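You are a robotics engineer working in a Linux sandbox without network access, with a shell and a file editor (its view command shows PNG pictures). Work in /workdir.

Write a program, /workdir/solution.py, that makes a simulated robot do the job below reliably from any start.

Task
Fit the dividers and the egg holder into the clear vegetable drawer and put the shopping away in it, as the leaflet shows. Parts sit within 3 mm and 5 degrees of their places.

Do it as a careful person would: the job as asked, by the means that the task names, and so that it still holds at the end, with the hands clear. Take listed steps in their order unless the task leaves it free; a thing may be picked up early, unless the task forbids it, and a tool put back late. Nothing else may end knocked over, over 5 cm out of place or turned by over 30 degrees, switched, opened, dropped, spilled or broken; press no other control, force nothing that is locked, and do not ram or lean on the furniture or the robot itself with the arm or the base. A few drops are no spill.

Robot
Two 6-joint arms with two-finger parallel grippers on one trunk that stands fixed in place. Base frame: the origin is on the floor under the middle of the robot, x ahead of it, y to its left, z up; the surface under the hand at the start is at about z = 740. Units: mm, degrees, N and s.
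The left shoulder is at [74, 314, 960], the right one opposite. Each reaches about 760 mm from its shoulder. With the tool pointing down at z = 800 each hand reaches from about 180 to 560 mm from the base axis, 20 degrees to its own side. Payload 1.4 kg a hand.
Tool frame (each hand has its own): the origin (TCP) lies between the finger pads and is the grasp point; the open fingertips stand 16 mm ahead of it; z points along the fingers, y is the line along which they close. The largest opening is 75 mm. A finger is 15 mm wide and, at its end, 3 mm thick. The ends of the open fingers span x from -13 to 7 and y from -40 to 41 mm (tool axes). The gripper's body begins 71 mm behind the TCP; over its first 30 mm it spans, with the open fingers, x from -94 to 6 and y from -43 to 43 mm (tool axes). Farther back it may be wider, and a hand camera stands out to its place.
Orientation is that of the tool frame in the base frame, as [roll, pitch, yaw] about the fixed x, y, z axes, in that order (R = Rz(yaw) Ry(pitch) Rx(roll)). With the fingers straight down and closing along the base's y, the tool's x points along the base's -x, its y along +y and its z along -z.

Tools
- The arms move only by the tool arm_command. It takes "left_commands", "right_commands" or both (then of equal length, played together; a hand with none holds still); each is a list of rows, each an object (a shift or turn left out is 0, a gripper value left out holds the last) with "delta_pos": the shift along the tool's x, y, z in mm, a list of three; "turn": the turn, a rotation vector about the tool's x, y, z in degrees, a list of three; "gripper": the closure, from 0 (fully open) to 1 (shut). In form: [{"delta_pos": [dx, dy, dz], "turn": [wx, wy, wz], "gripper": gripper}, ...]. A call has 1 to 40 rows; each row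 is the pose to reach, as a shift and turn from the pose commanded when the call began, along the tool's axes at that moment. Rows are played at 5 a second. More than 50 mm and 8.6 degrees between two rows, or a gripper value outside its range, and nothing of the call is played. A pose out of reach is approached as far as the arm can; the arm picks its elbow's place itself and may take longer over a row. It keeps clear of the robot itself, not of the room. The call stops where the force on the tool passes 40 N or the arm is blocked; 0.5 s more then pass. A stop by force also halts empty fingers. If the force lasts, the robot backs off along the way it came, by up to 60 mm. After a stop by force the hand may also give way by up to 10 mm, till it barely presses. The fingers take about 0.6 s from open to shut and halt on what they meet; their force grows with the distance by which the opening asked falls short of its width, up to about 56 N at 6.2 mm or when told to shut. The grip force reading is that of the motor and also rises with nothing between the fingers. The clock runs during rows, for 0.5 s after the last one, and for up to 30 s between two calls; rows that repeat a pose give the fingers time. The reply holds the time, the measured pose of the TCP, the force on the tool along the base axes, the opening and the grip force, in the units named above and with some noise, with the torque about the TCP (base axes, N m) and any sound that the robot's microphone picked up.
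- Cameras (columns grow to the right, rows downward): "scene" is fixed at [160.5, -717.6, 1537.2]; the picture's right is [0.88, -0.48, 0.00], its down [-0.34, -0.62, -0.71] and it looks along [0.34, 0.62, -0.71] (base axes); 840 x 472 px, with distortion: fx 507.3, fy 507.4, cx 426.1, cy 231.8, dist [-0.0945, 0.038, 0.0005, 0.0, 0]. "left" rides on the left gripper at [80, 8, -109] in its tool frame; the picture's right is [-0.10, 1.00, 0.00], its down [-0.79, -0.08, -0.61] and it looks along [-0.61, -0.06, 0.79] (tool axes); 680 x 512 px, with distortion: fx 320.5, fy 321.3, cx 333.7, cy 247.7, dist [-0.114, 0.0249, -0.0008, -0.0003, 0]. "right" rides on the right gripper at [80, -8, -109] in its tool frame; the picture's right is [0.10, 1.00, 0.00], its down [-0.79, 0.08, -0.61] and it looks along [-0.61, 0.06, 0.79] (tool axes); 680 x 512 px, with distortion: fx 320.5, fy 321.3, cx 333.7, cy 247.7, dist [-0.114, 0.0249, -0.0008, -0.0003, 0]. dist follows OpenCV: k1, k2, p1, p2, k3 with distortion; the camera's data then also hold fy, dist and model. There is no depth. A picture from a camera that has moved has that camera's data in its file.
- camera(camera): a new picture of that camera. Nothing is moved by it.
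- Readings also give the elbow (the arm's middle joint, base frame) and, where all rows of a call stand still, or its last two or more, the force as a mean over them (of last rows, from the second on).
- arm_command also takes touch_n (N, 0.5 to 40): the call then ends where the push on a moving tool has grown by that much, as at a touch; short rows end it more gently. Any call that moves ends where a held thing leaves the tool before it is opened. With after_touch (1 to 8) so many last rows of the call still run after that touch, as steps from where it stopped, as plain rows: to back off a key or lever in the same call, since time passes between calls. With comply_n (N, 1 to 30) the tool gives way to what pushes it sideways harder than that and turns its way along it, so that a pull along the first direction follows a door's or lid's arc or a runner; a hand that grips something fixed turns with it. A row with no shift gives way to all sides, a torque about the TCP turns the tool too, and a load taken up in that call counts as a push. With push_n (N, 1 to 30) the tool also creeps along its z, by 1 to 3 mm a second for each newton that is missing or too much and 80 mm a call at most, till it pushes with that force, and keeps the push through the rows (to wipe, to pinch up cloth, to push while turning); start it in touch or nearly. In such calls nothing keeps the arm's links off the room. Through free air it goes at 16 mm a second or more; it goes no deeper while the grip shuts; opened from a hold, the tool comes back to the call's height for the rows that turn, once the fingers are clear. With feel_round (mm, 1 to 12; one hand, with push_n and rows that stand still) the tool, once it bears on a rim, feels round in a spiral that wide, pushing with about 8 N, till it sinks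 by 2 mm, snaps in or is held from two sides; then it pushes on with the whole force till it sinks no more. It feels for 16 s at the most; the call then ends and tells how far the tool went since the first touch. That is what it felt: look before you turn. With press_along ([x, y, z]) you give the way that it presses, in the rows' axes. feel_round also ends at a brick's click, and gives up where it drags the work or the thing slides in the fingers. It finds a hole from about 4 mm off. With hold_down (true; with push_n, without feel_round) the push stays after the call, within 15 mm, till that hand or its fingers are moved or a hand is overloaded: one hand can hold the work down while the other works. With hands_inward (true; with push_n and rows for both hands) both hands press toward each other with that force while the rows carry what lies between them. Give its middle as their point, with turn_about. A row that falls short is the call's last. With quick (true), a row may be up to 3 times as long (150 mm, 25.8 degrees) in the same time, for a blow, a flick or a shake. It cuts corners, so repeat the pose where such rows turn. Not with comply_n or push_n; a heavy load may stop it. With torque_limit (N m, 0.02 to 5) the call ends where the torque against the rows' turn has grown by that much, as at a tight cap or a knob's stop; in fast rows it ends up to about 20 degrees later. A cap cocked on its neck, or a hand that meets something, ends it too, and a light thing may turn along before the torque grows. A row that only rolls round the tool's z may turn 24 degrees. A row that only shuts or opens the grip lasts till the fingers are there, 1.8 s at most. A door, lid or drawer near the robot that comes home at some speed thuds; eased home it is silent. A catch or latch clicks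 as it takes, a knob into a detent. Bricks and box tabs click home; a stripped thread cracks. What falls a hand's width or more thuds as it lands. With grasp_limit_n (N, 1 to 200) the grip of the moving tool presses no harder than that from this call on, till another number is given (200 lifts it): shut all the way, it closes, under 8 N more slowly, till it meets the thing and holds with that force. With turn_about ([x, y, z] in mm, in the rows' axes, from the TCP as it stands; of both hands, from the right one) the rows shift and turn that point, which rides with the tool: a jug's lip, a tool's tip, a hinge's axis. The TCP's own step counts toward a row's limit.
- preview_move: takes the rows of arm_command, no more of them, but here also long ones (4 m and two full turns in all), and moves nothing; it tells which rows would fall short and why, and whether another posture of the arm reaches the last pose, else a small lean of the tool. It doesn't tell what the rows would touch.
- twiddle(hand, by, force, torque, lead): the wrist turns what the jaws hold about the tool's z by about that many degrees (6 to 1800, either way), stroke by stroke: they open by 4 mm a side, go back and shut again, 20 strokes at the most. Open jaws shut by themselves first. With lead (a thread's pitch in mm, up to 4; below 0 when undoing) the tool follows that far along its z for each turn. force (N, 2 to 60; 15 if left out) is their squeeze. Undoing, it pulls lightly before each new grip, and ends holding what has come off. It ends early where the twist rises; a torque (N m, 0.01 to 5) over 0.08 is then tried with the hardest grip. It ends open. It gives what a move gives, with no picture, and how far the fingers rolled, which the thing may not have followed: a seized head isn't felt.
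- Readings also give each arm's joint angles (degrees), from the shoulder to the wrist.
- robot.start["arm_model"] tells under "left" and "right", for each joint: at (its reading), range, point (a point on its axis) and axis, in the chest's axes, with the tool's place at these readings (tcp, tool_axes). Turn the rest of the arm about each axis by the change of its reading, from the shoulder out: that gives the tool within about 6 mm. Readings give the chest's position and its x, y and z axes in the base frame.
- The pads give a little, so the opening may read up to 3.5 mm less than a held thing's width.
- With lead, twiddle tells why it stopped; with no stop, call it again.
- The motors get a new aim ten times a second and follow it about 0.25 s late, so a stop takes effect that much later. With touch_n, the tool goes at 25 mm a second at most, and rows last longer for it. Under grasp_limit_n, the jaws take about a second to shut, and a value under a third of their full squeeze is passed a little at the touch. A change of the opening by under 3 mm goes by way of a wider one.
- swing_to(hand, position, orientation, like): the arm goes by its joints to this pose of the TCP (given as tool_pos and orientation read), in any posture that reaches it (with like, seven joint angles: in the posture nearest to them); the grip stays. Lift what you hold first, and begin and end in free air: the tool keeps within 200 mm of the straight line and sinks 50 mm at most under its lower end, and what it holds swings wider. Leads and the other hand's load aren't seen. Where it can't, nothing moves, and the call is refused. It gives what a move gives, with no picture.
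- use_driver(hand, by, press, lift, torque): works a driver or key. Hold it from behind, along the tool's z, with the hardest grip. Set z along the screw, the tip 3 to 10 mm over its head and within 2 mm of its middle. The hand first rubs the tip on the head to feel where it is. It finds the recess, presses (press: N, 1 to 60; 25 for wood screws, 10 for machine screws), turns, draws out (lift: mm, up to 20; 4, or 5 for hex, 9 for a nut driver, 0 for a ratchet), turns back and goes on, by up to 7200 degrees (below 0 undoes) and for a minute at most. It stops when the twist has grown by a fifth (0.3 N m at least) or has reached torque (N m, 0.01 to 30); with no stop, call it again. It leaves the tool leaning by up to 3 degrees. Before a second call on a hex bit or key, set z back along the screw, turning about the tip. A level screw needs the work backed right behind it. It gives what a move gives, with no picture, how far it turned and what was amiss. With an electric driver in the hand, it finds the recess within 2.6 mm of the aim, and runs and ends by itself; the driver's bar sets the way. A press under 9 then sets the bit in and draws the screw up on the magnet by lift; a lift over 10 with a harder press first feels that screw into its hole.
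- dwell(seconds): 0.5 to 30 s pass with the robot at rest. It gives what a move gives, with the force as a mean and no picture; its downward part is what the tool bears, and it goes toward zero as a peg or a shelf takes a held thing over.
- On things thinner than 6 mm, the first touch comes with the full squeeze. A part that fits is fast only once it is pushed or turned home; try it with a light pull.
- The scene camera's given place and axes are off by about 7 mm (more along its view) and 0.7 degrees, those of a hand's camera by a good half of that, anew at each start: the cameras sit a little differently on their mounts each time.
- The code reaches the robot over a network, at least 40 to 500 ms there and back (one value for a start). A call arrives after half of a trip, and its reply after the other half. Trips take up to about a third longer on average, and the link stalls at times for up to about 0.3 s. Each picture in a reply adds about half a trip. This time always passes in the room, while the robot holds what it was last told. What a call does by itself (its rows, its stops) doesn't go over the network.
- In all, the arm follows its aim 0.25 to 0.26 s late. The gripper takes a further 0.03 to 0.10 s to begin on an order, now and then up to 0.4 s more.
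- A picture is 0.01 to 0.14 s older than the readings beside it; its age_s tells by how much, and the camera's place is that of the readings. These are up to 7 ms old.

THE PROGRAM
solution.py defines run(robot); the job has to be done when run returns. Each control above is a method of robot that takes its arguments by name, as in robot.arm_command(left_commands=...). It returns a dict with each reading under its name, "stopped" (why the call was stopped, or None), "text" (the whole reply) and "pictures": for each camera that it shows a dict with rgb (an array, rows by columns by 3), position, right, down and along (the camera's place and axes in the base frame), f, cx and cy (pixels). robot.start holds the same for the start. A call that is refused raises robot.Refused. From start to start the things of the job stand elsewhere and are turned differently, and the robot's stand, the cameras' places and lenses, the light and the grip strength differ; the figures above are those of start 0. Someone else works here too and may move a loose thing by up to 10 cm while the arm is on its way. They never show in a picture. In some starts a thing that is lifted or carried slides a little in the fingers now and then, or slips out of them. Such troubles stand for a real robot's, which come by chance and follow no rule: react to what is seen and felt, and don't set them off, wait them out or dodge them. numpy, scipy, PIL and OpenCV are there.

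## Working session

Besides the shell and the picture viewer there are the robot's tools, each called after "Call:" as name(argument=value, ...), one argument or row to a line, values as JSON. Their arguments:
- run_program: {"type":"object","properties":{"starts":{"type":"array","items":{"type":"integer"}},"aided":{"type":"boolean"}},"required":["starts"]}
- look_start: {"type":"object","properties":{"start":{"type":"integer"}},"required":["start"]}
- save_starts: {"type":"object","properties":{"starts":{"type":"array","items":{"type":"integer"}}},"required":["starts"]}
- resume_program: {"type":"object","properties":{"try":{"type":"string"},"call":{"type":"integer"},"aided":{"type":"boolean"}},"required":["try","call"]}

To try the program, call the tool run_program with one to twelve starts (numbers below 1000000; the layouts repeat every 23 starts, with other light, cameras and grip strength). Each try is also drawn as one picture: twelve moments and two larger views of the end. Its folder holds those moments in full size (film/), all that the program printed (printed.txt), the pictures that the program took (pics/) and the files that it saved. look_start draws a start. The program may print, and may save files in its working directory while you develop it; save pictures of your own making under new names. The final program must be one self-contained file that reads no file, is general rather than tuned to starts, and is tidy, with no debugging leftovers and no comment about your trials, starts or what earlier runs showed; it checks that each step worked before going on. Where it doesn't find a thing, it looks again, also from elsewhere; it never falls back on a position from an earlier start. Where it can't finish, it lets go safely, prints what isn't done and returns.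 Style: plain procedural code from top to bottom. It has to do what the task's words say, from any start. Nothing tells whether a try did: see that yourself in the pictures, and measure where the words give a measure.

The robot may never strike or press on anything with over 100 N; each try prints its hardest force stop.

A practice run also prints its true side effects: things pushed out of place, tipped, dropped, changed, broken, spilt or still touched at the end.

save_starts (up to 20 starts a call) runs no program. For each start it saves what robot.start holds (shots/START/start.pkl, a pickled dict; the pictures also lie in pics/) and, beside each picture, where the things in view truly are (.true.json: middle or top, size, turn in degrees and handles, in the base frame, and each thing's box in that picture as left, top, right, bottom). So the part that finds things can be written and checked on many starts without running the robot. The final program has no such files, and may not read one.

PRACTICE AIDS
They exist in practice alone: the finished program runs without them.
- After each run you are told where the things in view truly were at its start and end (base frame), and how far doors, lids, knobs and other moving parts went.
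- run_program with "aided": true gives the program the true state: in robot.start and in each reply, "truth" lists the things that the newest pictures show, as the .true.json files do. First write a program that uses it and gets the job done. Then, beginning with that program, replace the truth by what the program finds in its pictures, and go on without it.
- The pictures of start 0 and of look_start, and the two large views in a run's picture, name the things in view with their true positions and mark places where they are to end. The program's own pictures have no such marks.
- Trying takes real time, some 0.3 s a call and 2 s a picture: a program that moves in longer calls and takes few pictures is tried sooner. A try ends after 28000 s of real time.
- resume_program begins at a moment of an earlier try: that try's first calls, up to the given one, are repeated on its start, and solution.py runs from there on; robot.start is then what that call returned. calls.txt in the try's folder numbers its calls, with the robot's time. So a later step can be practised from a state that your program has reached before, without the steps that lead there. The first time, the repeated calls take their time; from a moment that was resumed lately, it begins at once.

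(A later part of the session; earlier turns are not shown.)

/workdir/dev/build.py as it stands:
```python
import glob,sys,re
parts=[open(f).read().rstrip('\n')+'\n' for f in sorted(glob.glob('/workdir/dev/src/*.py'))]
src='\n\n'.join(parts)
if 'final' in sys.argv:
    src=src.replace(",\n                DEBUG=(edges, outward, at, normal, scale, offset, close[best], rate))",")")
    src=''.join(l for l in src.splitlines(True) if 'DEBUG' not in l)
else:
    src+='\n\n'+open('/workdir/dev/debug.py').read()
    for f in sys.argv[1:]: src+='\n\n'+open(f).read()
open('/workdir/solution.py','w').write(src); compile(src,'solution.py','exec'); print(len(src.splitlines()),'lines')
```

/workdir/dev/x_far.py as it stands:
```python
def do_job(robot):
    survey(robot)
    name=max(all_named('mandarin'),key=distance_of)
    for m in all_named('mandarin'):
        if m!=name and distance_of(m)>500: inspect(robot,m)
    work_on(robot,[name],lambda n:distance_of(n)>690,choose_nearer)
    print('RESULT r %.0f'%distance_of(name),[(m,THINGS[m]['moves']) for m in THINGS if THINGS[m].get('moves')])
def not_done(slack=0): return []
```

```bash
cd /workdir; cat dev/src/60_motion.py dev/src/70_survey.py dev/src/55_places.py
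```

```text
# ---------------------------------------------------------------- moving

# Per joint: the turn over which friction builds up, its growth with the torque, how far the motor
# rests from its aim, and how far it gives way to each N m of a load.
FRICTION_RUN = np.array([0.2, 0.2, 0.95, 0.6, 0.18, 0.32])
FRICTION_PER_NM = np.array([0, 0.03, 0, 0, 0, 0])
USUAL_DROOP = np.array([0.02, -0.08, -0.06, 0.07, 0, 0.02])
SOFTNESS = np.array([0, 0.5, 0.9, 2.4, 2, 0])


class Setback(Exception):
    """A step did not work out."""


def note(reply):
    for hand, arm in ARMS.items():
        take_reading(hand, read_pose(reply, hand))
        arm['opening'] = reply[hand + '_grip_width']


def play(robot, hand, tools, gripper=None, **options):
    """Sends poses, as they are to be commanded, to one arm."""
    arm = ARMS[hand]
    rows = [dict(delta_pos=six[:3].tolist(), turn=six[3:].tolist()) for six in to_six(inverse(arm['aim']) @ tools)]
    if gripper is not None:
        rows = [dict(row, gripper=gripper) for row in rows]
    reply = robot.arm_command(**{hand + '_commands': rows}, **options)
    arm['aim'] = arm['eased'] = tools[-1]
    DEBUG_PLAY(hand, tools, gripper, options, reply)
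    if reply['stopped']:
        arm['aim'] = arm['eased'] = read_pose(reply, hand)
        note(reply)
        resync(robot, hand)
        raise Setback('the %s arm stopped: %s' % (hand, reply['stopped']))
    note(reply)


def aim_for(hand, q, run):
    """The motors' aim for a posture: it leads by what the load and, after a run, friction hold back."""
    arm = ARMS[hand]
    own, loaded = (gravity_torque(hand, q, load) for load in (0.0, arm['load']))
    friction = FRICTION_LAG + FRICTION_PER_NM * (own - 9.2) + BACKLASH
    aim = q + USUAL_DROOP + arm['droop'] - SOFTNESS * (loaded - own) + friction * np.tanh(run / FRICTION_RUN)
    return np.clip(aim, JOINT_LOW + (0, 0, 16, 0, 0, 0), JOINT_HIGH)


def follow(robot, hand, path, step, **options):
    """Moves through joint angles, with rows about a step (mm) apart."""
    rows, last, run = [backward(hand, ARMS[hand]['aim'])], ARMS[hand]['joints'], np.zeros(6)
    for q in path:
        run, last = np.where(run * (q - last) < 0, 0, run) + q - last, q
        rows.extend(between(hand, rows[-1], aim_for(hand, q, run), step))
    slowing = [rows[-1] + share * (rows[-2] - rows[-1]) for share in (0.4, 0.1, 0)]
    tools = forward(hand, np.array(rows[1:-1] + slowing))
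    for start in range(0, len(tools), 24):
        play(robot, hand, tools[start:start + 24], **options)
    ARMS[hand]['eased'] = forward(hand, aim_for(hand, path[-1], np.zeros(6)))
    DEBUG_MOVE(hand, path, step)


def travel(robot, hand, q):
    """Goes to a posture through free air."""
    path = route(hand, q) if joint_room(q) > -2 else None
    if path is None:
        raise Setback('no free way for the %s arm' % hand)
    ARMS[hand]['droop'] *= 0.5
    follow(robot, hand, path, 28 if ARMS[hand]['holds'] else 40)


def miss(hand, tool):
    """How far the hand is from a pose, in mm; a degree counts as two."""
    return norm(to_six(inverse(tool) @ where(hand)) * (1, 1, 1, 2, 2, 2))


def glide(robot, hand, tool, step=12.0, **options):
    """Moves the hand straight to a pose."""
    start = where(hand)
    six = to_six(inverse(start) @ tool)
    shares = np.linspace(0, 1, int(max(norm(six[:3]), 5 * norm(six[3:])) / step) + 2)[1:]
    path = joints_for(hand, start @ np.array([from_six(share * six) for share in shares]))
    if not np.isfinite(path[-1]).all():
        raise Setback('out of reach for the %s arm' % hand)
    follow(robot, hand, path[np.isfinite(path).all(1)], step + 10, **options)
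    return path[-1]


def settle(robot, hand, tool, tolerance, step=12.0):
    """Glides to a pose in free air and corrects till the readings agree with it."""
    for _ in range(3):
        q = glide(robot, hand, tool, step)
        off = miss(hand, tool)
        ARMS[hand]['droop'] += 0.7 * off ** 2 / (off ** 2 + 9) * np.clip(q - ARMS[hand]['joints'], -1, 1)
        if off < tolerance:
            break


def set_fingers(robot, hand, opening, force=200):
    """Opens or shuts the fingers and waits till they stand still. Meanwhile the arm's aim does not
    lead it any more, or it would creep on."""
    for _ in range(4):
        before = ARMS[hand]['opening']
        play(robot, hand, np.array([ARMS[hand]['eased']] * 2), 1 - opening / FULL_OPEN, grasp_limit_n=force)
        if min(abs(ARMS[hand]['opening'] - before), abs(ARMS[hand]['opening'] - opening)) < 0.4:
            break


def resync(robot, hand):
    """After a stop the commanded pose is unknown; this sets it to where the arm stands."""
    arm = ARMS[hand]
    angles = Rotation.from_matrix(arm['aim'][:3, :3]).as_euler('xyz', degrees=True)
    try:
        note(robot.swing_to(hand=hand, position=arm['aim'][:3, 3].tolist(), orientation=angles.tolist(),
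                            like=np.insert(arm['joints'], 2, 0).tolist()))
    except robot.Refused:
        pass


def park(robot, hand):
    q = joints_for(hand, moved(pointing(70.0 * SIDE[hand], 15.0), (150, 560 * SIDE[hand], 1020)))
    if norm(q - ARMS[hand]['joints']) > 10:
        travel(robot, hand, q)


def take_view(robot, camera):
    reply = robot.camera(camera=camera)
    view = make_view(camera, reply['pictures'][camera])
    DEBUG_VIEW(view, reply)
    return view


def look(robot, camera):
    """Takes a new picture into the filter. Tells for each thing in sight whether the picture bears it out.
    A thing that should be in plain sight on the table and is not there is marked as lost."""
    view = take_view(robot, camera)
    fits = track(view)
    DEBUG_FITS(view, fits, [arm['holds'] for arm in ARMS.values()] + ['drawer'])
    fits = {name: fits[name] for name in shaped_things() if name in fits}
    for name, fit in fits.items() if any(fit['good'] for fit in fits.values()) else ():
        if fit['support'] < 0.17 and fit['count'] > 60 and THINGS[name]['parent'] is None:
            THINGS[name]['lost'] = name != 'leaflet'
            DEBUG('  GONE', name)
    return {name: fit['good'] for name, fit in fits.items() if fit['good'] or fit['count'] > 15}
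# ---------------------------------------------------------------- finding everything

SHOPPING = {'egg': 6, 'mandarin': 4, 'rice cake': 2, 'radish': 1, 'bottle': 2}
# Where the left hand looks at the table from (x, y, z, azimuth, tilt); the right one mirrors it.
LOOKOUTS = [(300, 560, 980, 15, 0), (300, 260, 980, 0, 0), (340, 60, 1000, -25, 10), (480, 90, 1020, -25, 24),
            (470, 120, 980, -75, 22), (540, 360, 1000, 0, 25), (400, 400, 980, 10, 10), (460, 500, 1000, 45, 18)]


def all_named(sort):
    return ['%s %d' % (sort, k + 1) for k in range(SHOPPING[sort])]


def missing(names):
    return [name for name in names if name not in shaped_things()]


def sweep(robot, turn):
    """Pictures of the whole table, with the hands turned by so much from their usual lookouts."""
    views = []
    for hand, side in SIDE.items():
        park(robot, OTHER[hand])
        for x, y, z, azimuth, tilt in np.array(LOOKOUTS, float):
            q = joints_for(hand, moved(pointing(azimuth * side + turn, tilt), (x, y * side + turn, z)))
            if joint_room(q) > 0 and route(hand, q) is not None:
                travel(robot, hand, q)
                set_fingers(robot, hand, FULL_OPEN)
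                views.append(take_view(robot, hand))
        park(robot, hand)
    return views


def track_all(views):
    for view in views:
        fits = track(view)
        DEBUG_FITS(view, fits, [])


def lock_on(name, views):
    """Finds the drawer in one hand's pictures, and with it the errors of that arm's readings.
    These are some degrees at first, so each picture is searched by itself and the best comes first."""
    kind, trials = KINDS['drawer'], []
    places, leeway = on_table(*grid(span(380, 680, 10), span(-300, 300, 10))), np.diag(np.square([12, 12, 10, 3, 3, 3]))
    for view in views:
        for pose in propose([view], kind, places, spin(Z, span(-20, 20, 4)), 2):
            fit = fit_outline(view, kind, view['pose'], pose, room_solids([]), np.zeros(6), leeway)
            if fit and fit['support'] > 0.5:
                trials.append((fit['count'] * (fit['support'] - 0.45), view, pose))
    if not trials:
        return False
    _, first, pose = max(trials, key=lambda trial: trial[0])
    set_thing(name, None, pose, [25, 25, 0.3, 0, 0, 4])
    others = sorted((view for view in views if view is not first),
                    key=lambda view: -outline_score(view, kind, inverse(view['pose'][None]) @ pose)[1][0])
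    for view in [first] + others:
        track(view, False)
    return True


def find_drawer(views):
    """Locks both arms on to the drawer; tells whether each has seen it."""
    for name, hand in (('drawer', 'left'), ('drawer 2', 'right')):
        if not lock_on(name, [view for view in views if view['camera'] == hand + ' camera']):
            return False
        THINGS['drawer']['lost'] = hand == 'left'
    unite('drawer', 'drawer 2')
    for view in views:
        track(view, False)
    return True


def find_rest(views):
    """Looks in the pictures for all that is not found yet; tells whether nothing is missing any more."""
    x, y = where('drawer')[:2, 3]
    if missing(['leaflet']):
        find(['leaflet'], views, on_table(*grid(x + span(150, 280, 5), y + span(-130, 80, 6))), span(-14, 14, 2))
    if missing(['rack']) and find(['rack'], views, on_table(*grid(span(230, 450, 4), span(-300, 220, 8))), 90 + span(-15, 15, 1.5)):
        for name, (x, y) in RACK_PLACES.items():
            set_thing(name, 'rack', shift(x, y, RACK_FLOOR), [1.5, 0.7, 0.3, 1, 0.2, 0.3])
    loose = [['egg holder'], ['carton'], *map(all_named, ['radish', 'rice cake', 'bottle', 'mandarin'])]
    for names in filter(None, map(missing, loose)):
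        find(names, views, free_places())
    track_all(views)
    if missing(all_named('egg')):
        holes = [] if missing(['carton']) else [where('carton') @ carton_holes()]
        find(missing(all_named('egg')), views, np.vstack([free_places()] + holes))
        track_all(views)
    return not missing(sum(loose, ['leaflet', 'rack']) + all_named('egg'))


def survey(robot):
    """Finds the things, and with them the errors of the cameras and arms."""
    views = []
    for turn in (0, 20, -20):
        views += sweep(robot, turn)
        if ('drawer' in shaped_things() or find_drawer(views)) and find_rest(views):
            break
    if missing(['drawer', 'leaflet', 'rack']):
        raise Setback('not found: %s' % ', '.join(missing(['drawer', 'leaflet', 'rack'])))
    FILTER['table'] = Delaunay(np.vstack([carry(where(name), thing_balls(name, 20)[:, :3])[:, :2] for name in shaped_things()]))


def haunts(name, points, radius):
    """Where a lost thing may stand: within a radius of some points, also in the seats made for it."""
    sort = sort_of(name)
    places = [free_places([other for other in THINGS if THINGS[other]['parent'] == name])]
    if sort in GRIPS:
        parent, seats = seats_of(name)
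        places.append(where(parent) @ seats)
    if name in RACK_PLACES:
        x, y = RACK_PLACES[name]
        return np.vstack([places[-1], where('rack') @ shift(x + span(-20, 20, 4), y, RACK_FLOOR)])
    if sort in GRIPS:
        places.append(where('drawer') @ shift(*grid(span(-100, 100, 5), span(-170, 170, 5)), FLOOR))
    if sort == 'egg' and not missing(['carton']):
        places.append(where('carton') @ carton_holes())
    places = np.vstack(places)
    return places[(norm(places[:, None, :2, 3] - points[:, :2]) < radius).any(1)]


def peek(robot, point, distance, turn, hand=None):
    """A picture of a point from the nearer hand, or the given one; None where it has no view of it."""
    hand = hand or min(ARMS, key=lambda hand: norm(SHOULDER[hand] - point))
    park(robot, OTHER[hand])
    q = viewpoint(hand, point, distance, robot_balls(OTHER[hand]), turn)
    if q is None or route(hand, q) is None:
        return None
    travel(robot, hand, q)
    set_fingers(robot, hand, FULL_OPEN)
    return take_view(robot, hand)


def seek(robot, name):
    """Looks for a lost thing where it was, then from other sides, then all over the table."""
    thing = THINGS[name]
    thing['sought in vain'] = thing.get('sought in vain', 0) + 1
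    points = np.array([where(name)[:3, 3], thing.get('last stood', where(name))[:3, 3]])
    points[:, 2] = TABLE_Z + 25
    points = points[:1] if norm(points[0] - points[1]) < 100 else points[::-1]
    views, yaws = [], [0.0] if name in RACK_PLACES else None
    for turns in ([0, 45], [-45], None):
        new = [peek(robot, point, 330, turn) for point in points for turn in turns] if turns else sweep(robot, 0)
        track_all(filter(None, new))
        views += filter(None, new)
        if views and find([name], views, haunts(name, points, 170 if turns else 999), yaws, True):
            thing.update({'lost': False, 'sought in vain': 0})
            tips = 5 if sort_of(name) in TOPPLES else 1
            loosen(name, [0, 0, 2, tips, tips, 0], where(name) @ middle_of(name))
            for view in views:
                track(view, False, [name])
            if name != 'drawer' and (abs(relative(name, 'drawer')[:2, 3]) < (INNER_X, INNER_Y)).all():
                hang_on(name, 'egg holder' if sort_of(name) == 'egg' and seat_under(name) is not None else 'drawer')
            DEBUG('  found', name, where(name)[:3, 3], 'tilt %.0f' % slant(where(name)), 'was', points[-1])
            return


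def seek_lost(robot):
    """Seeks all that is lost, the large things first."""
    lost = [name for name, thing in THINGS.items() if thing.get('lost') and thing.get('sought in vain', 0) < 2]
    for name in sorted(lost, key=lambda name: -THINGS[name]['kind']['size']):
        seek(robot, name)
# ---------------------------------------------------------------- where the leaflet puts things
# In the drawer's frame. The long divider runs across it; two cross dividers part the front into
# three compartments and the short one parts the back into two.

FLOOR, INNER_X, INNER_Y = 3.0, 117.0, 187.0
FRONT, BACK = (LONG_SLOT - 2 - INNER_X) / 2, (LONG_SLOT + 2 + INNER_X) / 2
OUTER_BAY = (CROSS_SLOT + 2 + INNER_Y) / 2
EGG_SEAT = 11.0
# Each compartment's middle, half its size, the turn of what lies in it, and their spots from the middle.
BAYS = {
    'mandarin': ((FRONT, 0), (78, 60), 0, list(zip(*grid([38, -38], [29, -29])))),
    'rice cake': ((FRONT, -OUTER_BAY), (78, 61), 0, [(0, -29), (0, 29)]),
    'radish': ((BACK, (INNER_Y + SHORT_SLOT + 2) / 2), (36, 118), -90, [(0, 0)]),
    'bottle': ((BACK, (SHORT_SLOT - 2 - INNER_Y) / 2), (36, 67), 0, [(0, -31), (0, 31)]),
}
# How each may be let go of where the fingers have no room: shifts along x and y, heights and rolls.
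LEEWAY = {
    'mandarin': (span(-16, 16, 4), [0, -3, 3], [0, 5, 10], [0]),
    'rice cake': ([0], span(-12, 12, 3), span(0, 40, 5), span(-24, 24, 8)),
    'radish': ([0, -3, 3], [0, -10, 10], span(0, 55, 5), span(-36, 36, 12)),
    'bottle': ([0, -5, 5], [0, -4, 4], [0], [0]),
}


def seats_of(name):
    """The poses in which things of this sort are to end, and the thing whose frame they are in."""
    sort = sort_of(name)
    if sort == 'long divider':
        return 'drawer', (shift(LONG_SLOT, 0, FLOOR) @ spin(Z, 90.0))[None]
    if sort in ('short divider', 'cross divider'):
        side, slots = (1, [SHORT_SLOT]) if sort == 'short divider' else (-1, [CROSS_SLOT, -CROSS_SLOT])
        seats = []
        for slot in slots:
            at_wall = np.array([side * INNER_X, slot])
            at_long = carry(relative('long divider', 'drawer'), np.array([[slot, -2 * side, 0]]))[0, :2]
            turn = np.degrees(np.arctan2(*(side * (at_wall - at_long))[::-1]))
            seats.append(shift(*(at_wall + at_long) / 2, FLOOR) @ spin(Z, turn))
        return 'drawer', np.array(seats)
    if sort == 'egg holder':
        return 'drawer', shift(FRONT, OUTER_BAY, FLOOR)[None]
    if sort == 'egg':
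        return 'egg holder', shift(*np.array(HOLDER_HOLES).T, EGG_SEAT)
    middle, _, turn, spots = BAYS[sort]
    return 'drawer', shift(*(middle + np.array(spots)).T, FLOOR) @ spin(Z, turn)


def seat_under(name):
    """The number of the seat that a thing takes up, however badly it sits there; None if it is in none."""
    parent, seats = seats_of(name)
    off = ((seats @ middle_of(name))[:, :3, 3] - (relative(name, parent) @ middle_of(name))[:3, 3]) * (1, 1, 0.5)
    return np.argmin(norm(off)) if norm(off).min() < 25 else None


def in_place(name, slack=0.0):
    """Whether a thing is known to sit where the leaflet shows it; slack is what a part may be off beyond the usual."""
    if name not in shaped_things() or THINGS[name]['parent'] in ARMS:
        return False
    sort, period = sort_of(name), THINGS[name]['kind']['period']
    parent, seats = seats_of(name)
    pose = relative(name, parent)
    off = inverse(seats[np.argmin(norm(seats[:, :3, 3] - pose[:3, 3]))]) @ pose
    turned = abs((heading(off) + period / 2) % period - period / 2) if period else 0
    if sort == 'egg':
        return norm(off[:3, 3] + 20 * off[:3, 2] - 20 * Z) < 7 and slant(off) < 22
    if sort in BAYS:
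        middle, half = BAYS[sort][:2]
        body = (pose @ middle_of(name))[:3, 3]
        low = body[2] < FLOOR + middle_of(name)[2, 3] + 9
        return (abs(body[:2] - middle) < half).all() and low and turned < 20 and (sort != 'bottle' or slant(off) < 12)
    top = carry(off, THINGS[name]['kind']['solids'][0, 3] * np.array([X, -X]))[:, 2].max()
    aside = 2.0 if sort == 'egg holder' else 2.8
    return norm(off[:2, 3]) < aside + slack and top < 3 + slack / 2 and max(turned, slant(off)) < 4 + slack / 2


def goals_of(name):
    """Where a thing may be let go of, where it then comes to rest, and what each choice costs."""
    sort = sort_of(name)
    parent, seats = seats_of(name)
    free = np.ones(len(seats), bool)
    for other in shaped_things():
        if other != name and sort_of(other) == sort and (in_place(other) or seat_under(other) is not None):
            free[np.argmin(np.where(free, norm(seats[:, :3, 3] - relative(other, parent)[:3, 3]), np.inf))] = False
    if sort == 'egg' and (free & (seats[:, 0, 3] == 0)).any():
        free &= seats[:, 0, 3] == 0
    seats = seats[free][:1] if sort == 'rice cake' else seats[free]
    if sort == 'egg':
        seat, up = grid(range(len(seats)), [4, 7])
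        rests = seats[seat.astype(int)]
        return dict(parent=parent, rests=rests, releases=moved(rests, up[:, None] * Z), costs=(up - 4) / 1.5)
    if sort not in LEEWAY:
        return dict(parent=parent, rests=seats, releases=seats, costs=np.zeros(len(seats)))
    seat, x, y, up, roll = grid(range(len(seats)), *LEEWAY[sort])
    rests, balls, axis = shift(x, y, 0) @ seats[seat.astype(int)], thing_balls(name), THINGS[name]['kind']['solids'][0, 2]
    releases = rests @ shift(0, 0, axis) @ spin(X, roll) @ shift(0, 0, -axis)
    lowest = carry(releases, balls[:, :3])[..., 2].min(1)
    releases = moved(releases, (lowest[np.argmin(abs(roll))] - lowest + up + 1.2)[:, None] * Z)
    room = [clearance(where(parent) @ moved(poses, 8 * Z), balls, obstacles(name)) for poses in (releases, rests)]
    costs = tight(np.minimum(room[0] + 1, room[1] + 4)) + (x * x + y * y) / 50 + up / 5 + (roll / 18) ** 2
    return dict(parent=parent, rests=rests, releases=releases, costs=costs)


def one_goal(pose):
    return dict(parent=None, rests=pose[None], releases=pose[None], costs=np.zeros(1))


def carton_holes():
    return shift(*np.array(CARTON_HOLES).T, EGG_SEAT)


def stopovers(name):
    """Goals on the table, or in the carton, from which the thing can be taken anew with a better grip.
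    What has toppled and can't be stood up at once is laid down, best with its top toward the robot."""
    parent, seats = seats_of(name)
    target, (poses, rows) = (where(parent) @ seats)[:, :3, 3].mean(0), obstacles(name)
    rests = on_table(*grid(span(240, 720, 20), span(-660, 560, 20), span(-90, 90, 45) if THINGS[name]['kind']['period'] else [0]))
    balls = thing_balls(name, 22)
    rests = rests[~near_edge(carry(rests, balls[:, :3])).any(1)]
    costs = tight(clearance(moved(rests, 100 * Z), balls, (moved(poses, 100 * Z), rows), 45) / 4 - 4)
    if sort_of(name) == 'egg' and 'carton' in shaped_things():
        holes = where('carton') @ carton_holes()
        rests = np.vstack([rests, holes])
        costs = np.r_[costs + 4, tight(clearance(holes, thing_balls(name), obstacles(name, 'carton'), 40) / 4 + 2)]
    if not is_toppled(name):
        costs[norm(rests[:, :3, 3] - where(name)[:3, 3]) < 30] = np.inf
    costs = np.array([costs + ((norm((rests[:, :3, 3] - shoulder)[:, :2]) - 400) / 90) ** 2
                      + (max(norm((target - shoulder)[:2]) - 480, 0) / 60) ** 2 for shoulder in SHOULDER.values()])
    best = np.unique(np.argsort(costs)[:, :25])
    rests, costs = rests[best], costs[:, best].min(0) - costs.min()
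    if is_toppled(name):
        flat = np.flatnonzero(rests[:, 2, 3] == TABLE_Z)[::4]
        yaws = np.arange(0, 360, 45.0)
        lying = rests[flat, None] @ toppled(name, 90.0, yaws)
        rests, costs = np.vstack([rests, *lying]), np.r_[costs, (costs[flat, None] + 12 + abs(yaws - 180) / 15).ravel()]
    return dict(parent=None, rests=rests, releases=moved(rests, 1.2 * Z), costs=costs)
```

```bash
cd /workdir; python3 dev/build.py dev/x_far.py; python3 -c "import ast;ast.parse(open('solution.py').read())"; for s in 98 121 112 135 105 128 114 137; do echo -n "$s:$((s%23)) "; done
```

```text
2346 lines
98:6 121:6 112:20 135:20 105:13 128:13 114:22 137:22 
```

Call:
run_program(
  starts=[98,121,112,135,105,114,100],
  aided=true,
)

```text
start 98: the program ran to its end; ended at 241 s after 136 calls; force stops 0; side effects: none; picture: runs/024_start98/film.png
truly, at the start (base frame, mm): vegetable drawer middle [533.0, -149.0, 782.0], turned -97.0 degrees; long divider middle [343.0, -134.0, 780.0], turned -87.0 degrees; cross divider middle [294.0, -1.0, 780.0], turned -87.0 degrees; cross divider middle [308.0, -271.0, 780.0], turned -87.0 degrees; short divider middle [301.0, -136.0, 780.0], turned -87.0 degrees; egg holder middle [447.0, 271.0, 765.0], turned 179.0 degrees; brown egg middle [693.0, 111.0, 768.0], turned -49.0 degrees; brown egg middle [552.0, 190.0, 779.0], turned -90.0 degrees; brown egg middle [552.0, 256.0, 779.0], turned -90.0 degrees; brown egg middle [714.0, 254.0, 768.0], turned 41.0 degrees; brown egg middle [474.0, 122.0, 768.0], turned 109.0 degrees; brown egg middle [584.0, 337.0, 768.0], turned -93.0 degrees; mandarin middle [556.0, -413.0, 760.0], turned 156.0 degrees; mandarin middle [764.0, -542.0,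 760.0], turned -168.0 degrees; mandarin middle [505.0, -610.0, 760.0], turned -74.0 degrees; mandarin middle [642.0, -653.0, 760.0], turned -161.0 degrees
truly, at the end (base frame, mm): vegetable drawer middle [533.0, -149.0, 782.0], turned -97.0 degrees; long divider middle [343.0, -134.0, 780.0], turned -87.0 degrees; cross divider middle [294.0, -1.0, 780.0], turned -87.0 degrees; egg holder middle [447.0, 271.0, 765.0], turned 179.0 degrees; brown egg middle [693.0, 111.0, 768.0], turned -49.0 degrees; brown egg middle [552.0, 190.0, 779.0], turned -90.0 degrees; brown egg middle [552.0, 256.0, 779.0], turned -90.0 degrees; brown egg middle [714.0, 254.0, 768.0], turned 41.0 degrees; brown egg middle [474.0, 122.0, 768.0], turned 109.0 degrees; brown egg middle [584.0, 337.0, 768.0], turned -93.0 degrees; mandarin middle [556.0, -413.0, 760.0], turned 156.0 degrees; mandarin middle [647.0, -532.0, 760.0], turned -168.0 degrees; mandarin middle [505.0, -610.0, 760.0], turned -74.0 degrees; mandarin middle [642.0, -653.0, 760.0], turned -161.0 degrees; small rice cake pack middle [386.0, -468.0, 758.0], turned -56.0 degrees; yoghurt drink bottle middle [506.0, -477.0, 776.0], turned -40.0 degrees
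RESULT r 626 [('bottle 1', 1), ('bottle 2', 1), ('mandarin 2', 1)]
everything is in its place
cpu 41 s, 296 MB, calls 98, views 36

start 121: the program ran to its end; ended at 237 s after 138 calls; force stops 0; side effects: none; picture: runs/024_start121/film.png
truly, at the start (base frame, mm): vegetable drawer middle [533.0, -149.0, 782.0], turned -97.0 degrees; long divider middle [343.0, -134.0, 780.0], turned -87.0 degrees; cross divider middle [294.0, -1.0, 780.0], turned -87.0 degrees; cross divider middle [308.0, -271.0, 780.0], turned -87.0 degrees; short divider middle [301.0, -136.0, 780.0], turned -87.0 degrees; egg holder middle [447.0, 271.0, 765.0], turned 179.0 degrees; brown egg middle [693.0, 111.0, 768.0], turned -49.0 degrees; brown egg middle [552.0, 190.0, 779.0], turned -90.0 degrees; brown egg middle [552.0, 256.0, 779.0], turned -90.0 degrees; brown egg middle [714.0, 254.0, 768.0], turned 41.0 degrees; brown egg middle [474.0, 122.0, 768.0], turned 109.0 degrees; brown egg middle [584.0, 337.0, 768.0], turned -93.0 degrees; mandarin middle [556.0, -413.0, 760.0], turned 156.0 degrees; mandarin middle [764.0, -542.0, 760.0], turned -168.0 degrees; mandarin middle [505.0, -610.0, 760.0], turned -74.0 degrees; mandarin middle [642.0, -653.0, 760.0], turned -161.0 degrees
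truly, at the end (base frame, mm): vegetable drawer middle [533.0, -149.0, 782.0], turned -97.0 degrees; long divider middle [343.0, -134.0, 780.0], turned -87.0 degrees; cross divider middle [294.0, -1.0, 780.0], turned -87.0 degrees; cross divider middle [308.0, -271.0, 780.0], turned -87.0 degrees; short divider middle [301.0, -136.0, 780.0], turned -87.0 degrees; egg holder middle [447.0, 271.0, 765.0], turned 179.0 degrees; brown egg middle [693.0, 111.0, 768.0], turned -49.0 degrees; brown egg middle [552.0, 190.0, 779.0], turned -90.0 degrees; brown egg middle [552.0, 256.0, 779.0], turned -90.0 degrees; brown egg middle [714.0, 254.0, 768.0], turned 41.0 degrees; brown egg middle [474.0, 122.0, 768.0], turned 109.0 degrees; brown egg middle [584.0, 337.0, 768.0], turned -93.0 degrees; mandarin middle [556.0, -413.0, 760.0], turned 156.0 degrees; mandarin middle [646.0, -530.0, 760.0], turned -169.0 degrees; mandarin middle [505.0, -610.0, 760.0], turned -74.0 degrees; mandarin middle [642.0, -653.0, 760.0], turned -161.0 degrees
RESULT r 623 [('bottle 1', 1), ('bottle 2', 1), ('mandarin 2', 1)]
everything is in its place
cpu 40 s, 304 MB, calls 99, views 37

start 112: the program ran to its end; ended at 259 s after 136 calls; force stops 0; side effects: none; picture: runs/024_start112/film.png
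truly, at the start (base frame, mm): vegetable drawer middle [540.0, -145.0, 782.0], turned -87.0 degrees; long divider middle [359.0, -179.0, 780.0], turned -88.0 degrees; cross divider middle [312.0, -46.0, 780.0], turned -88.0 degrees; cross divider middle [322.0, -315.0, 780.0], turned -88.0 degrees; short divider middle [317.0, -180.0, 780.0], turned -88.0 degrees; egg holder middle [418.0, 163.0, 765.0], turned 0.0 degrees; brown egg middle [693.0, 169.0, 768.0], turned 73.0 degrees; brown egg middle [668.0, 342.0, 768.0], turned 158.0 degrees; brown egg middle [467.0, 340.0, 768.0], turned -176.0 degrees; brown egg middle [608.0, 101.0, 779.0], turned -89.0 degrees; brown egg middle [699.0, 242.0, 768.0], turned -65.0 degrees; brown egg middle [555.0, 349.0, 768.0], turned -161.0 degrees; mandarin middle [549.0, -641.0, 760.0], turned -15.0 degrees; mandarin middle [666.0, -607.0, 760.0], turned 110.0 degrees; mandarin middle [534.0, -424.0, 760.0], turned 101.0 degrees; mandarin middle [779.0, -456.0, 760.0], turned -103.0 degrees
truly, at the end (base frame, mm): vegetable drawer middle [540.0, -145.0, 782.0], turned -87.0 degrees; long divider middle [359.0, -179.0, 780.0], turned -88.0 degrees; cross divider middle [312.0, -46.0, 780.0], turned -88.0 degrees; cross divider middle [322.0, -315.0, 780.0], turned -88.0 degrees; short divider middle [317.0, -180.0, 780.0], turned -88.0 degrees; egg holder middle [418.0, 163.0, 765.0], turned 0.0 degrees; brown egg middle [693.0, 169.0, 768.0], turned 73.0 degrees; brown egg middle [668.0, 342.0, 768.0], turned 158.0 degrees; brown egg middle [467.0, 340.0, 768.0], turned -176.0 degrees; brown egg middle [608.0, 101.0, 779.0], turned -89.0 degrees; brown egg middle [699.0, 242.0, 768.0], turned -65.0 degrees; brown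 egg middle [555.0, 349.0, 768.0], turned -161.0 degrees; mandarin middle [549.0, -641.0, 760.0], turned -15.0 degrees; mandarin middle [666.0, -607.0, 760.0], turned 110.0 degrees; mandarin middle [495.0, -423.0, 760.0], turned 112.0 degrees; mandarin middle [639.0, -458.0, 760.0], turned -102.0 degrees
RESULT r 602 [('bottle 1', 1), ('mandarin 1', 1), ('mandarin 3', 1)]
everything is in its place
cpu 40 s, 295 MB, calls 99, views 35

start 135: the program ran to its end; ended at 245 s after 135 calls; force stops 0; side effects: none; picture: runs/024_start135/film.png
truly, at the start (base frame, mm): vegetable drawer middle [540.0, -145.0, 782.0], turned -87.0 degrees; long divider middle [359.0, -179.0, 780.0], turned -88.0 degrees; cross divider middle [312.0, -46.0, 780.0], turned -88.0 degrees; cross divider middle [322.0, -315.0, 780.0], turned -88.0 degrees; short divider middle [317.0, -180.0, 780.0], turned -88.0 degrees; egg holder middle [418.0, 163.0, 765.0], turned 0.0 degrees; brown egg middle [693.0, 169.0, 768.0], turned 73.0 degrees; brown egg middle [668.0, 342.0, 768.0], turned 158.0 degrees; brown egg middle [467.0, 340.0, 768.0], turned -176.0 degrees; brown egg middle [608.0, 101.0, 779.0], turned -89.0 degrees; brown egg middle [699.0, 242.0, 768.0], turned -65.0 degrees; brown egg middle [555.0, 349.0, 768.0], turned -161.0 degrees; mandarin middle [549.0, -641.0, 760.0], turned -15.0 degrees; mandarin middle [666.0, -607.0, 760.0], turned 110.0 degrees; mandarin middle [534.0, -424.0, 760.0], turned 101.0 degrees; mandarin middle [779.0, -456.0, 760.0], turned -103.0 degrees
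truly, at the end (base frame, mm): vegetable drawer middle [540.0, -145.0, 782.0], turned -87.0 degrees; long divider middle [359.0, -179.0, 780.0], turned -88.0 degrees; cross divider middle [312.0, -46.0, 780.0], turned -88.0 degrees; cross divider middle [322.0, -315.0, 780.0], turned -88.0 degrees; short divider middle [317.0, -180.0, 780.0], turned -88.0 degrees; egg holder middle [418.0, 163.0, 765.0], turned 0.0 degrees; brown egg middle [693.0, 169.0, 768.0], turned 73.0 degrees; brown egg middle [668.0, 342.0, 768.0], turned 158.0 degrees; brown egg middle [467.0, 340.0, 768.0], turned -176.0 degrees; brown egg middle [608.0, 101.0, 779.0], turned -89.0 degrees; brown egg middle [699.0, 242.0, 768.0], turned -65.0 degrees; brown egg middle [555.0, 349.0, 768.0], turned -161.0 degrees; mandarin middle [549.0, -641.0, 760.0], turned -15.0 degrees; mandarin middle [666.0, -607.0, 760.0], turned 110.0 degrees; mandarin middle [497.0, -421.0, 760.0], turned 111.0 degrees; mandarin middle [626.0, -502.0, 760.0], turned -103.0 degrees
RESULT r 602 [('bottle 1', 1), ('mandarin 2', 1), ('mandarin 3', 1)]
everything is in its place
cpu 42 s, 294 MB, calls 98, views 35

start 105: the program ran to its end; ended at 245 s after 141 calls; force stops 0; side effects: none; picture: runs/024_start105/film.png
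truly, at the start (base frame, mm): vegetable drawer middle [472.0, -81.0, 782.0], turned -86.0 degrees; long divider middle [297.0, -88.0, 780.0], turned -89.0 degrees; cross divider middle [253.0, 46.0, 780.0], turned -89.0 degrees; cross divider middle [257.0, -224.0, 780.0], turned -89.0 degrees; short divider middle [255.0, -89.0, 780.0], turned -89.0 degrees; egg holder middle [392.0, 222.0, 765.0], turned -4.0 degrees; brown egg middle [502.0, 174.0, 779.0], turned -90.0 degrees; brown egg middle [584.0, 389.0, 768.0], turned -101.0 degrees; brown egg middle [421.0, 387.0, 768.0], turned 131.0 degrees; brown egg middle [568.0, 174.0, 779.0], turned -90.0 degrees; brown egg middle [633.0, 169.0, 768.0], turned -89.0 degrees; brown egg middle [646.0, 322.0, 768.0], turned 149.0 degrees; mandarin middle [654.0, -406.0, 760.0], turned -163.0 degrees; mandarin middle [531.0, -473.0, 760.0], turned -54.0 degrees; mandarin middle [748.0, -546.0, 760.0], turned -138.0 degrees; mandarin middle [511.0, -599.0, 760.0], turned 121.0 degrees
truly, at the end (base frame, mm): vegetable drawer middle [472.0, -81.0, 782.0], turned -86.0 degrees; brown egg middle [502.0, 174.0, 779.0], turned -90.0 degrees; brown egg middle [584.0, 389.0, 768.0], turned -101.0 degrees; brown egg middle [568.0, 174.0, 779.0], turned -90.0 degrees; brown egg middle [633.0, 169.0, 768.0], turned -89.0 degrees; brown egg middle [646.0, 322.0, 768.0], turned 149.0 degrees; mandarin middle [654.0, -406.0, 760.0], turned -163.0 degrees; mandarin middle [517.0, -482.0, 760.0], turned -13.0 degrees; mandarin middle [626.0, -532.0, 760.0], turned -137.0 degrees; mandarin middle [511.0, -599.0, 760.0], turned 121.0 degrees; small rice cake pack middle [394.0, -373.0, 758.0], turned -90.0 degrees; yoghurt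 drink bottle middle [533.0, -359.0, 776.0], turned -61.0 degrees; small rice cake pack middle [392.0, -456.0, 758.0], turned 75.0 degrees; yoghurt drink bottle middle [397.0, -582.0, 776.0], turned 54.0 degrees
RESULT r 612 [('mandarin 2', 2), ('mandarin 3', 1)]
everything is in its place
cpu 37 s, 280 MB, calls 102, views 37

start 114: the program ran to its end; ended at 274 s after 158 calls; force stops 0; side effects: none; picture: runs/024_start114/film.png
truly, at the start (base frame, mm): vegetable drawer middle [552.0, 8.0, 782.0], turned -83.0 degrees; long divider middle [347.0, -7.0, 780.0], turned -90.0 degrees; cross divider middle [305.0, 128.0, 780.0], turned -90.0 degrees; cross divider middle [305.0, -142.0, 780.0], turned -90.0 degrees; short divider middle [305.0, -7.0, 780.0], turned -90.0 degrees; egg holder middle [413.0, 314.0, 765.0], turned -3.0 degrees; brown egg middle [536.0, 275.0, 779.0], turned -91.0 degrees; brown egg middle [600.0, 493.0, 768.0], turned 36.0 degrees; brown egg middle [426.0, 455.0, 768.0], turned 137.0 degrees; brown egg middle [712.0, 266.0, 768.0], turned 53.0 degrees; brown egg middle [603.0, 340.0, 779.0], turned -91.0 degrees; brown egg middle [531.0, 488.0, 768.0], turned -179.0 degrees; mandarin middle [472.0, -393.0, 760.0], turned -15.0 degrees; mandarin middle [793.0, -273.0, 760.0], turned 46.0 degrees; mandarin middle [583.0, -268.0, 760.0], turned -46.0 degrees; mandarin middle [704.0, -274.0, 760.0], turned -85.0 degrees
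truly, at the end (base frame, mm): vegetable drawer middle [552.0, 8.0, 782.0], turned -83.0 degrees; long divider middle [347.0, -7.0, 780.0], turned -90.0 degrees; cross divider middle [305.0, 128.0, 780.0], turned -90.0 degrees; cross divider middle [305.0, -142.0, 780.0], turned -90.0 degrees; short divider middle [305.0, -7.0, 780.0], turned -90.0 degrees; egg holder middle [413.0, 314.0, 765.0], turned -3.0 degrees; brown egg middle [536.0, 275.0, 779.0], turned -91.0 degrees; brown egg middle [600.0, 493.0, 768.0], turned 36.0 degrees; brown egg middle [426.0, 455.0, 768.0], turned 137.0 degrees; brown egg middle [712.0, 266.0, 768.0], turned 53.0 degrees; brown egg middle [603.0, 340.0, 779.0], turned -91.0 degrees; brown egg middle [531.0, 488.0, 768.0], turned -179.0 degrees; mandarin middle [472.0, -393.0, 760.0], turned -15.0 degrees; mandarin middle [657.0, -311.0, 760.0], turned 46.0 degrees; mandarin middle [555.0, -443.0, 760.0], turned -66.0 degrees; mandarin middle [418.0, -221.0, 760.0], turned -65.0 degrees
RESULT r 602 [('mandarin 1', 1), ('mandarin 3', 2), ('mandarin 4', 1)]
everything is in its place
cpu 44 s, 267 MB, calls 115, views 41

start 100: the program ran to its end; ended at 160 s after 87 calls; force stops 0; side effects: none; picture: runs/024_start100/film.png
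truly, at the start (base frame, mm): vegetable drawer middle [519.0, 29.0, 782.0], turned -87.0 degrees; long divider middle [355.0, 50.0, 780.0], turned -90.0 degrees; cross divider middle [313.0, 185.0, 780.0], turned -90.0 degrees; cross divider middle [313.0, -85.0, 780.0], turned -90.0 degrees; short divider middle [313.0, 50.0, 780.0], turned -90.0 degrees; egg holder middle [420.0, 421.0, 765.0], turned 2.0 degrees; brown egg middle [603.0, 550.0, 768.0], turned 79.0 degrees; brown egg middle [456.0, 299.0, 768.0], turned -56.0 degrees; brown egg middle [703.0, 303.0, 768.0], turned -78.0 degrees; brown egg middle [607.0, 304.0, 779.0], turned -91.0 degrees; brown egg middle [703.0, 483.0, 768.0], turned 98.0 degrees; brown egg middle [470.0, 541.0, 768.0], turned -170.0 degrees; mandarin middle [773.0, -286.0, 760.0], turned -100.0 degrees; mandarin middle [654.0, -256.0, 760.0], turned 142.0 degrees; mandarin middle [650.0, -360.0, 760.0], turned -61.0 degrees; mandarin middle [477.0, -225.0, 760.0], turned 69.0 degrees
truly, at the end (base frame, mm): vegetable drawer middle [519.0, 29.0, 782.0], turned -87.0 degrees; long divider middle [355.0, 50.0, 780.0], turned -90.0 degrees; cross divider middle [313.0, 185.0, 780.0], turned -90.0 degrees; cross divider middle [313.0, -85.0, 780.0], turned -90.0 degrees; short divider middle [313.0, 50.0, 780.0], turned -90.0 degrees; egg holder middle [420.0, 421.0, 765.0], turned 2.0 degrees; brown egg middle [603.0, 550.0, 768.0], turned 79.0 degrees; brown egg middle [456.0, 299.0, 768.0], turned -56.0 degrees; brown egg middle [703.0, 303.0, 768.0], turned -78.0 degrees; brown egg middle [607.0, 304.0, 779.0], turned -91.0 degrees; brown egg middle [703.0, 483.0, 768.0], turned 98.0 degrees; brown egg middle [470.0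, 541.0, 768.0], turned -170.0 degrees; mandarin middle [436.0, -333.0, 760.0], turned -60.0 degrees; mandarin middle [654.0, -256.0, 760.0], turned 142.0 degrees; mandarin middle [650.0, -360.0, 760.0], turned -61.0 degrees; mandarin middle [477.0, -225.0, 760.0], turned 69.0 degrees
RESULT r 371 [('mandarin 1', 1)]
everything is in its place
cpu 31 s, 308 MB, calls 60, views 25
```

```bash
cd /workdir; for s in 98 121 112 135 105 114 100; do echo "== $s"; grep -E "PLAN|pinch is off|gripped|slid to|SETBACK|AGAIN|at grasp" runs/024_start$s/debug.txt | cut -c1-230; done
```

```text
== 98
   at grasp, miss [ 1.33 -0.65  1.35 -0.01  0.3   0.03] opening 62.1
   gripped 37.5 miss [ 0.8   0.13  1.19 -0.    0.25 -0.2 ]
   at grasp, miss [ 1.33  0.19  0.86  0.05  0.27 -0.13] opening 62.1
   gripped 37.5 miss [-0.91  1.14 -0.44  0.12  0.12 -0.23]
   pinch is off by [-0.29  1.2  -3.08 -0.72  0.05  0.51] before [-0.74  0.08 -0.94 -0.31 -0.24  0.17]
   at grasp, miss [-0.74  0.08 -0.94 -0.31 -0.24  0.17] opening 62.1
   gripped 50.8 miss [ 0.08  0.33 -0.32 -0.06 -0.12 -0.17]
   slid to [ 638.22 -535.71  740.32] opening 50.8
== 121
   at grasp, miss [ 0.88  0.95  0.12 -0.03  0.1  -0.07] opening 62.0
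   gripped 37.4 miss [-0.15  0.51 -0.16 -0.14  0.15 -0.07]
   at grasp, miss [ 0.42  0.77  0.42  0.05  0.09 -0.2 ] opening 62.0
   gripped 37.4 miss [ 0.45  0.28  0.68 -0.07  0.35 -0.1 ]
   pinch is off by [-2.78  0.35 -0.53 -0.03 -0.74  0.19] before [-2.86 -0.05 -0.15 -0.03 -0.74  0.19]
   at grasp, miss [-2.86 -0.05 -0.15 -0.03 -0.74  0.19] opening 62.0
   gripped 50.8 miss [-1.44  1.05 -0.59 -0.21 -0.08 -0.04]
   slid to [ 635.96 -532.37  738.71] opening 50.8
== 112
   at grasp, miss [ 1.13  0.81 -0.05  0.14  0.25 -0.15] opening 62.0
   gripped 37.3 miss [ 0.53  1.31  0.62 -0.07  0.02 -0.22]
   at grasp, miss [ 0.11 -1.18  0.25 -0.03  0.14 -0.12] opening 75.0
   gripped 48.2 miss [-0.18  0.1  -0.14 -0.1   0.1  -0.11]
   pinch is off by [ 1.09  2.23  0.41 -0.26  0.24 -0.36] before [ 1.09  2.27  0.37 -0.26  0.24 -0.36]
   at grasp, miss [ 1.09  2.27  0.37 -0.26  0.24 -0.36] opening 62.1
   gripped 50.6 miss [ 2.49  2.95  1.21 -0.07  0.03 -0.37]
   slid to [ 642.26 -455.74  740.19] opening 50.6
== 135
   at grasp, miss [ 1.74 -2.43  0.25  0.08  0.12  0.09] opening 61.9
   gripped 37.2 miss [ 0.59  0.47 -0.82  0.16  0.25  0.  ]
   at grasp, miss [ 0.03 -1.37  1.19  0.2   0.06 -0.25] opening 74.9
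   gripped 48.7 miss [ 0.04  1.51 -1.19 -0.06  0.11  0.06]
   pinch is off by [-1.04  0.16 -1.86 -0.2  -0.17  0.09] before [-1.11 -0.69 -0.8  -0.2  -0.17  0.09]
   at grasp, miss [-1.11 -0.69 -0.8  -0.2  -0.17  0.09] opening 61.9
   gripped 50.4 miss [-1.57 -0.89 -0.58  0.06 -0.14 -0.  ]
   slid to [ 627.64 -502.79  739.22] opening 50.4
== 105
   at grasp, miss [ 0.75 -0.72  0.46  0.02 -0.11  0.12] opening 74.9
   gripped 49.3 miss [ 0.47 -1.49  1.12  0.29 -0.18  0.18]
   at grasp, miss [ 0.05  0.05 -0.32 -0.15 -0.07 -0.17] opening 74.9
   gripped 50.0 miss [-0.72  0.51 -0.53 -0.1  -0.01  0.11]
   pinch is off by [-0.07  3.01  0.03 -0.54  0.21  0.2 ] before [ 0.22  2.36  0.05 -0.54  0.21  0.2 ]
   at grasp, miss [ 0.22  2.36  0.05 -0.54  0.21  0.2 ] opening 61.9
   gripped 50.4 miss [-0.09  1.83  0.7  -0.23  0.07 -0.22]
   slid to [ 629.52 -527.47  739.5 ] opening 50.4
== 114
   at grasp, miss [ 0.27  0.27  0.74 -0.18  0.06 -0.1 ] opening 75.0
   gripped 49.3 miss [ 0.64  0.72  0.23  0.09  0.22 -0.2 ]
   at grasp, miss [-0.35 -0.11 -0.21  0.14  0.19 -0.05] opening 75.0
   gripped 50.0 miss [ 1.54  0.11 -0.23 -0.09  0.54 -0.09]
   at grasp, miss [ 0.71 -2.11  2.05  0.51  0.04  0.13] opening 75.0
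   gripped 48.9 miss [ 0.7  -2.07  1.65  0.24 -0.15 -0.06]
   pinch is off by [ 4.36  2.28 -1.34 -0.13  0.31  0.09] before [ 3.14  2.12  1.02 -0.13  0.31  0.09]
   at grasp, miss [ 3.14  2.12  1.02 -0.13  0.31  0.09] opening 61.9
   gripped 49.4 miss [ 2.66  1.5   0.44 -0.11  0.03 -0.05]
   slid to [ 662.62 -310.98  739.79] opening 49.4
== 100
   at grasp, miss [-1.26  0.07 -0.07 -0.02 -0.22  0.01] opening 75.1
   gripped 49.3 miss [-2.44 -0.67 -0.92  0.12 -0.1  -0.02]
```

```bash
cd /workdir; cat dev/debug.py; grep -h -i -o "heard[^\"]\{0,80\}" runs/02[0-4]_start*/debug.txt | sort | uniq -c | sort -rn | head -20; grep -n -B12 -A14 -i "crash" runs/023_start77/debug.txt | cut -c1-220 | head -70
```

```text
import pickle as _pickle, time as _time
np.set_printoptions(suppress=True, precision=2, linewidth=220)
_LOG = dict(moves=[], plays=[], views=[], notes=[])
def DEBUG(*a, **k):
    if a and a[0] is not None:
        if '__OFFLINE__' in globals(): print(*a, **k)
        else:
            with open('debug.txt', 'a') as f: print(*a, **k, file=f)
def _state():
    return dict(table=FILTER['table'].points[FILTER['table'].convex_hull.ravel()] if FILTER.get('table') else None, mean=FILTER['mean'].copy(), cov=FILTER['cov'].astype(np.float32), arms={h: {k: (v.copy() if hasattr(v, 'copy') else v) for k, v in a.items()} for h, a in ARMS.items()},
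                things={n: {k: v for k, v in t.items() if k != 'kind'} for n, t in THINGS.items()})
def DEBUG_PLAY(hand, tools, gripper, options, reply):
    _LOG['plays'].append(dict(hand=hand, tools=tools, gripper=gripper, options=options, reply={k: v for k, v in reply.items() if k not in ('pictures', 'truth')}))
    extra = [l for l in reply['text'].split('\n') if any(w in l.lower() for w in ('sound', 'thud', 'click', 'crack', 'short', 'heard'))]
    if reply['stopped'] or extra: DEBUG('   call', len(_LOG['plays']), 't', reply['time_s'], reply['stopped'], extra)
def DEBUG_MOVE(hand, path, step):
    a = ARMS[hand]
    _LOG['moves'].append(dict(hand=hand, path=np.array(path), step=step, q=a['joints'].copy(), aim=backward(hand, a['aim']), droop=a['droop'].copy(), load=a['load'], play=len(_LOG['plays'])))
def DEBUG_VIEW(view, reply):
    view['number'] = len(_LOG['views'])
    _LOG['views'].append(dict(camera=view['camera'], picture={k: v for k, v in reply['pictures'][view['camera'].split()[0]].items() if k != 'rgb'}, truth=reply.get('truth'), state=_state(), play=len(_LOG['plays'])))
def DEBUG_FITS(view, fits, only=None):
    DEBUG('  v%s %s:' % (view.get('number'), view['camera'][0]), ' '.join('%s%s=%.2f/%.1f/%d' % ('' if f['good'] else '!', n[:3] + n[-1], f['support'], f['surprise'], f['count']) for n, f in fits.items() if not f['good'] or only is None or n in only))
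def DEBUG_PLAN(name, goals, plan):
    DEBUG('>>', name, 'to', goals and (goals['parent'] or 'stopover'), plan['hand'], 'cost %.1f' % plan['cost'], np.round(plan['parts'], 1), 'at', where(name)[:2, 3].round(), 'grasp', plan['grasp'][:3, 3], 'tilt %.0f' % (180 - slant(plan['grasp'])), 'call', len(_LOG['plays']), 'view', len(_LOG['views']), *(['PINCH', plan['values'], 'off pad %.1f' % plan['off_pad']] if 'values' in plan else []))
def DEBUG_END():
    if 'drawer' in THINGS: DEBUG('END', {n: in_place(n) for n in THINGS if sort_of(n) in GRIPS and not in_place(n)}, {n: np.round(np.r_[relative(n, 'drawer')[:3, 3], heading(relative(n, 'drawer')), slant(where(n))], 1).tolist() for n in THINGS if sort_of(n) in GRIPS})
    _LOG['end'] = _state(); _LOG['poses'] = {n: where(n) for n in THINGS}
    _pickle.dump(_LOG, open('log.pkl', 'wb')); import resource; print('cpu %.0f s, %.0f MB, calls %d, views %d' % (_time.process_time(), resource.getrusage(0).ru_maxrss / 1024, len(_LOG['plays']), len(_LOG['views'])))

_run = run
def run(robot):
    try:
        _run(robot)
    except Exception:
        import traceback; print(traceback.format_exc()[-900:]); DEBUG(traceback.format_exc())
    DEBUG_END()
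      2 heard: thud']
      1 heard: crash']
193-  v82 l: drar=0.83/1.7/189 egg1=0.74/2.0/31
194-   slid [ 0.61  0.2   0.52 -0.01  1.64 -0.05] doubt [0.79 0.6  0.9  0.73 1.78 0.69] cost 0.1 ['left'] True
195-  v83 l: drar=0.84/0.8/151 egg1=0.63/1.7/23
196-   stage 22 off [ 0.14  0.08 -0.8   0.14 -0.1  -0.84] doubt [0.85 0.54 0.82 0.7  1.83 0.69] True
197-   at release, miss [ 0.36  2.08  0.19 -0.13  0.11 -0.36]
198-  v84 l: drar=0.79/1.8/184
199-   ends [-0.5  -0.58 -0.07 -1.93  1.57 -0.  ] in drawer [-83.62 151.34  15.1 ] True
200->> egg 3 to egg holder left cost 5.3 [2. 0. 0.] at [471. 540.] grasp [-4.2  -3.81 32.27] tilt 26 call 224 view 85
201-  v85 l: 
202-  v86 l: 
203-   at grasp, miss [-0.8  -1.07 -0.57  0.23  0.09  0.06] opening 66.8
204-   gripped 40.9 miss [-1.34  0.17 -0.38 -0.11 -0.09  0.04]
205:   call 233 t 577.0 stopped in row 6 (left hand): the held thing left the tool; the commanded pose is now the measured one ['heard: crash']
206-SETBACK the left arm stopped: stopped in row 6 (left hand): the held thing left the tool; the commanded pose is now the measured one
207-  v87 l: 
208-  v88 l: 
209-egg 3 0.29(445,530,740,0,t0) 0.28(472,509,736,-100,t27) 0.28(468,506,768,-99,t98) 0.27(495,518,763,40,t102) 0.27(450,505,740,0,t0)
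210-  v89 l: 
211-egg 3 0.27(450,530,740,0,t0) 0.27(450,550,740,0,t0) 0.27(473,516,756,100,t67) 0.26(463,570,758,-77,t84) 0.26(467,515,762,101,t88)
212-  v90 l: 
213-  v91 l: 
214-  v92 l: 
215-  v93 l: 
216-  v94 l: 
217-  v95 l: 
218-  v96 l: 
219-  v97 l: 
```

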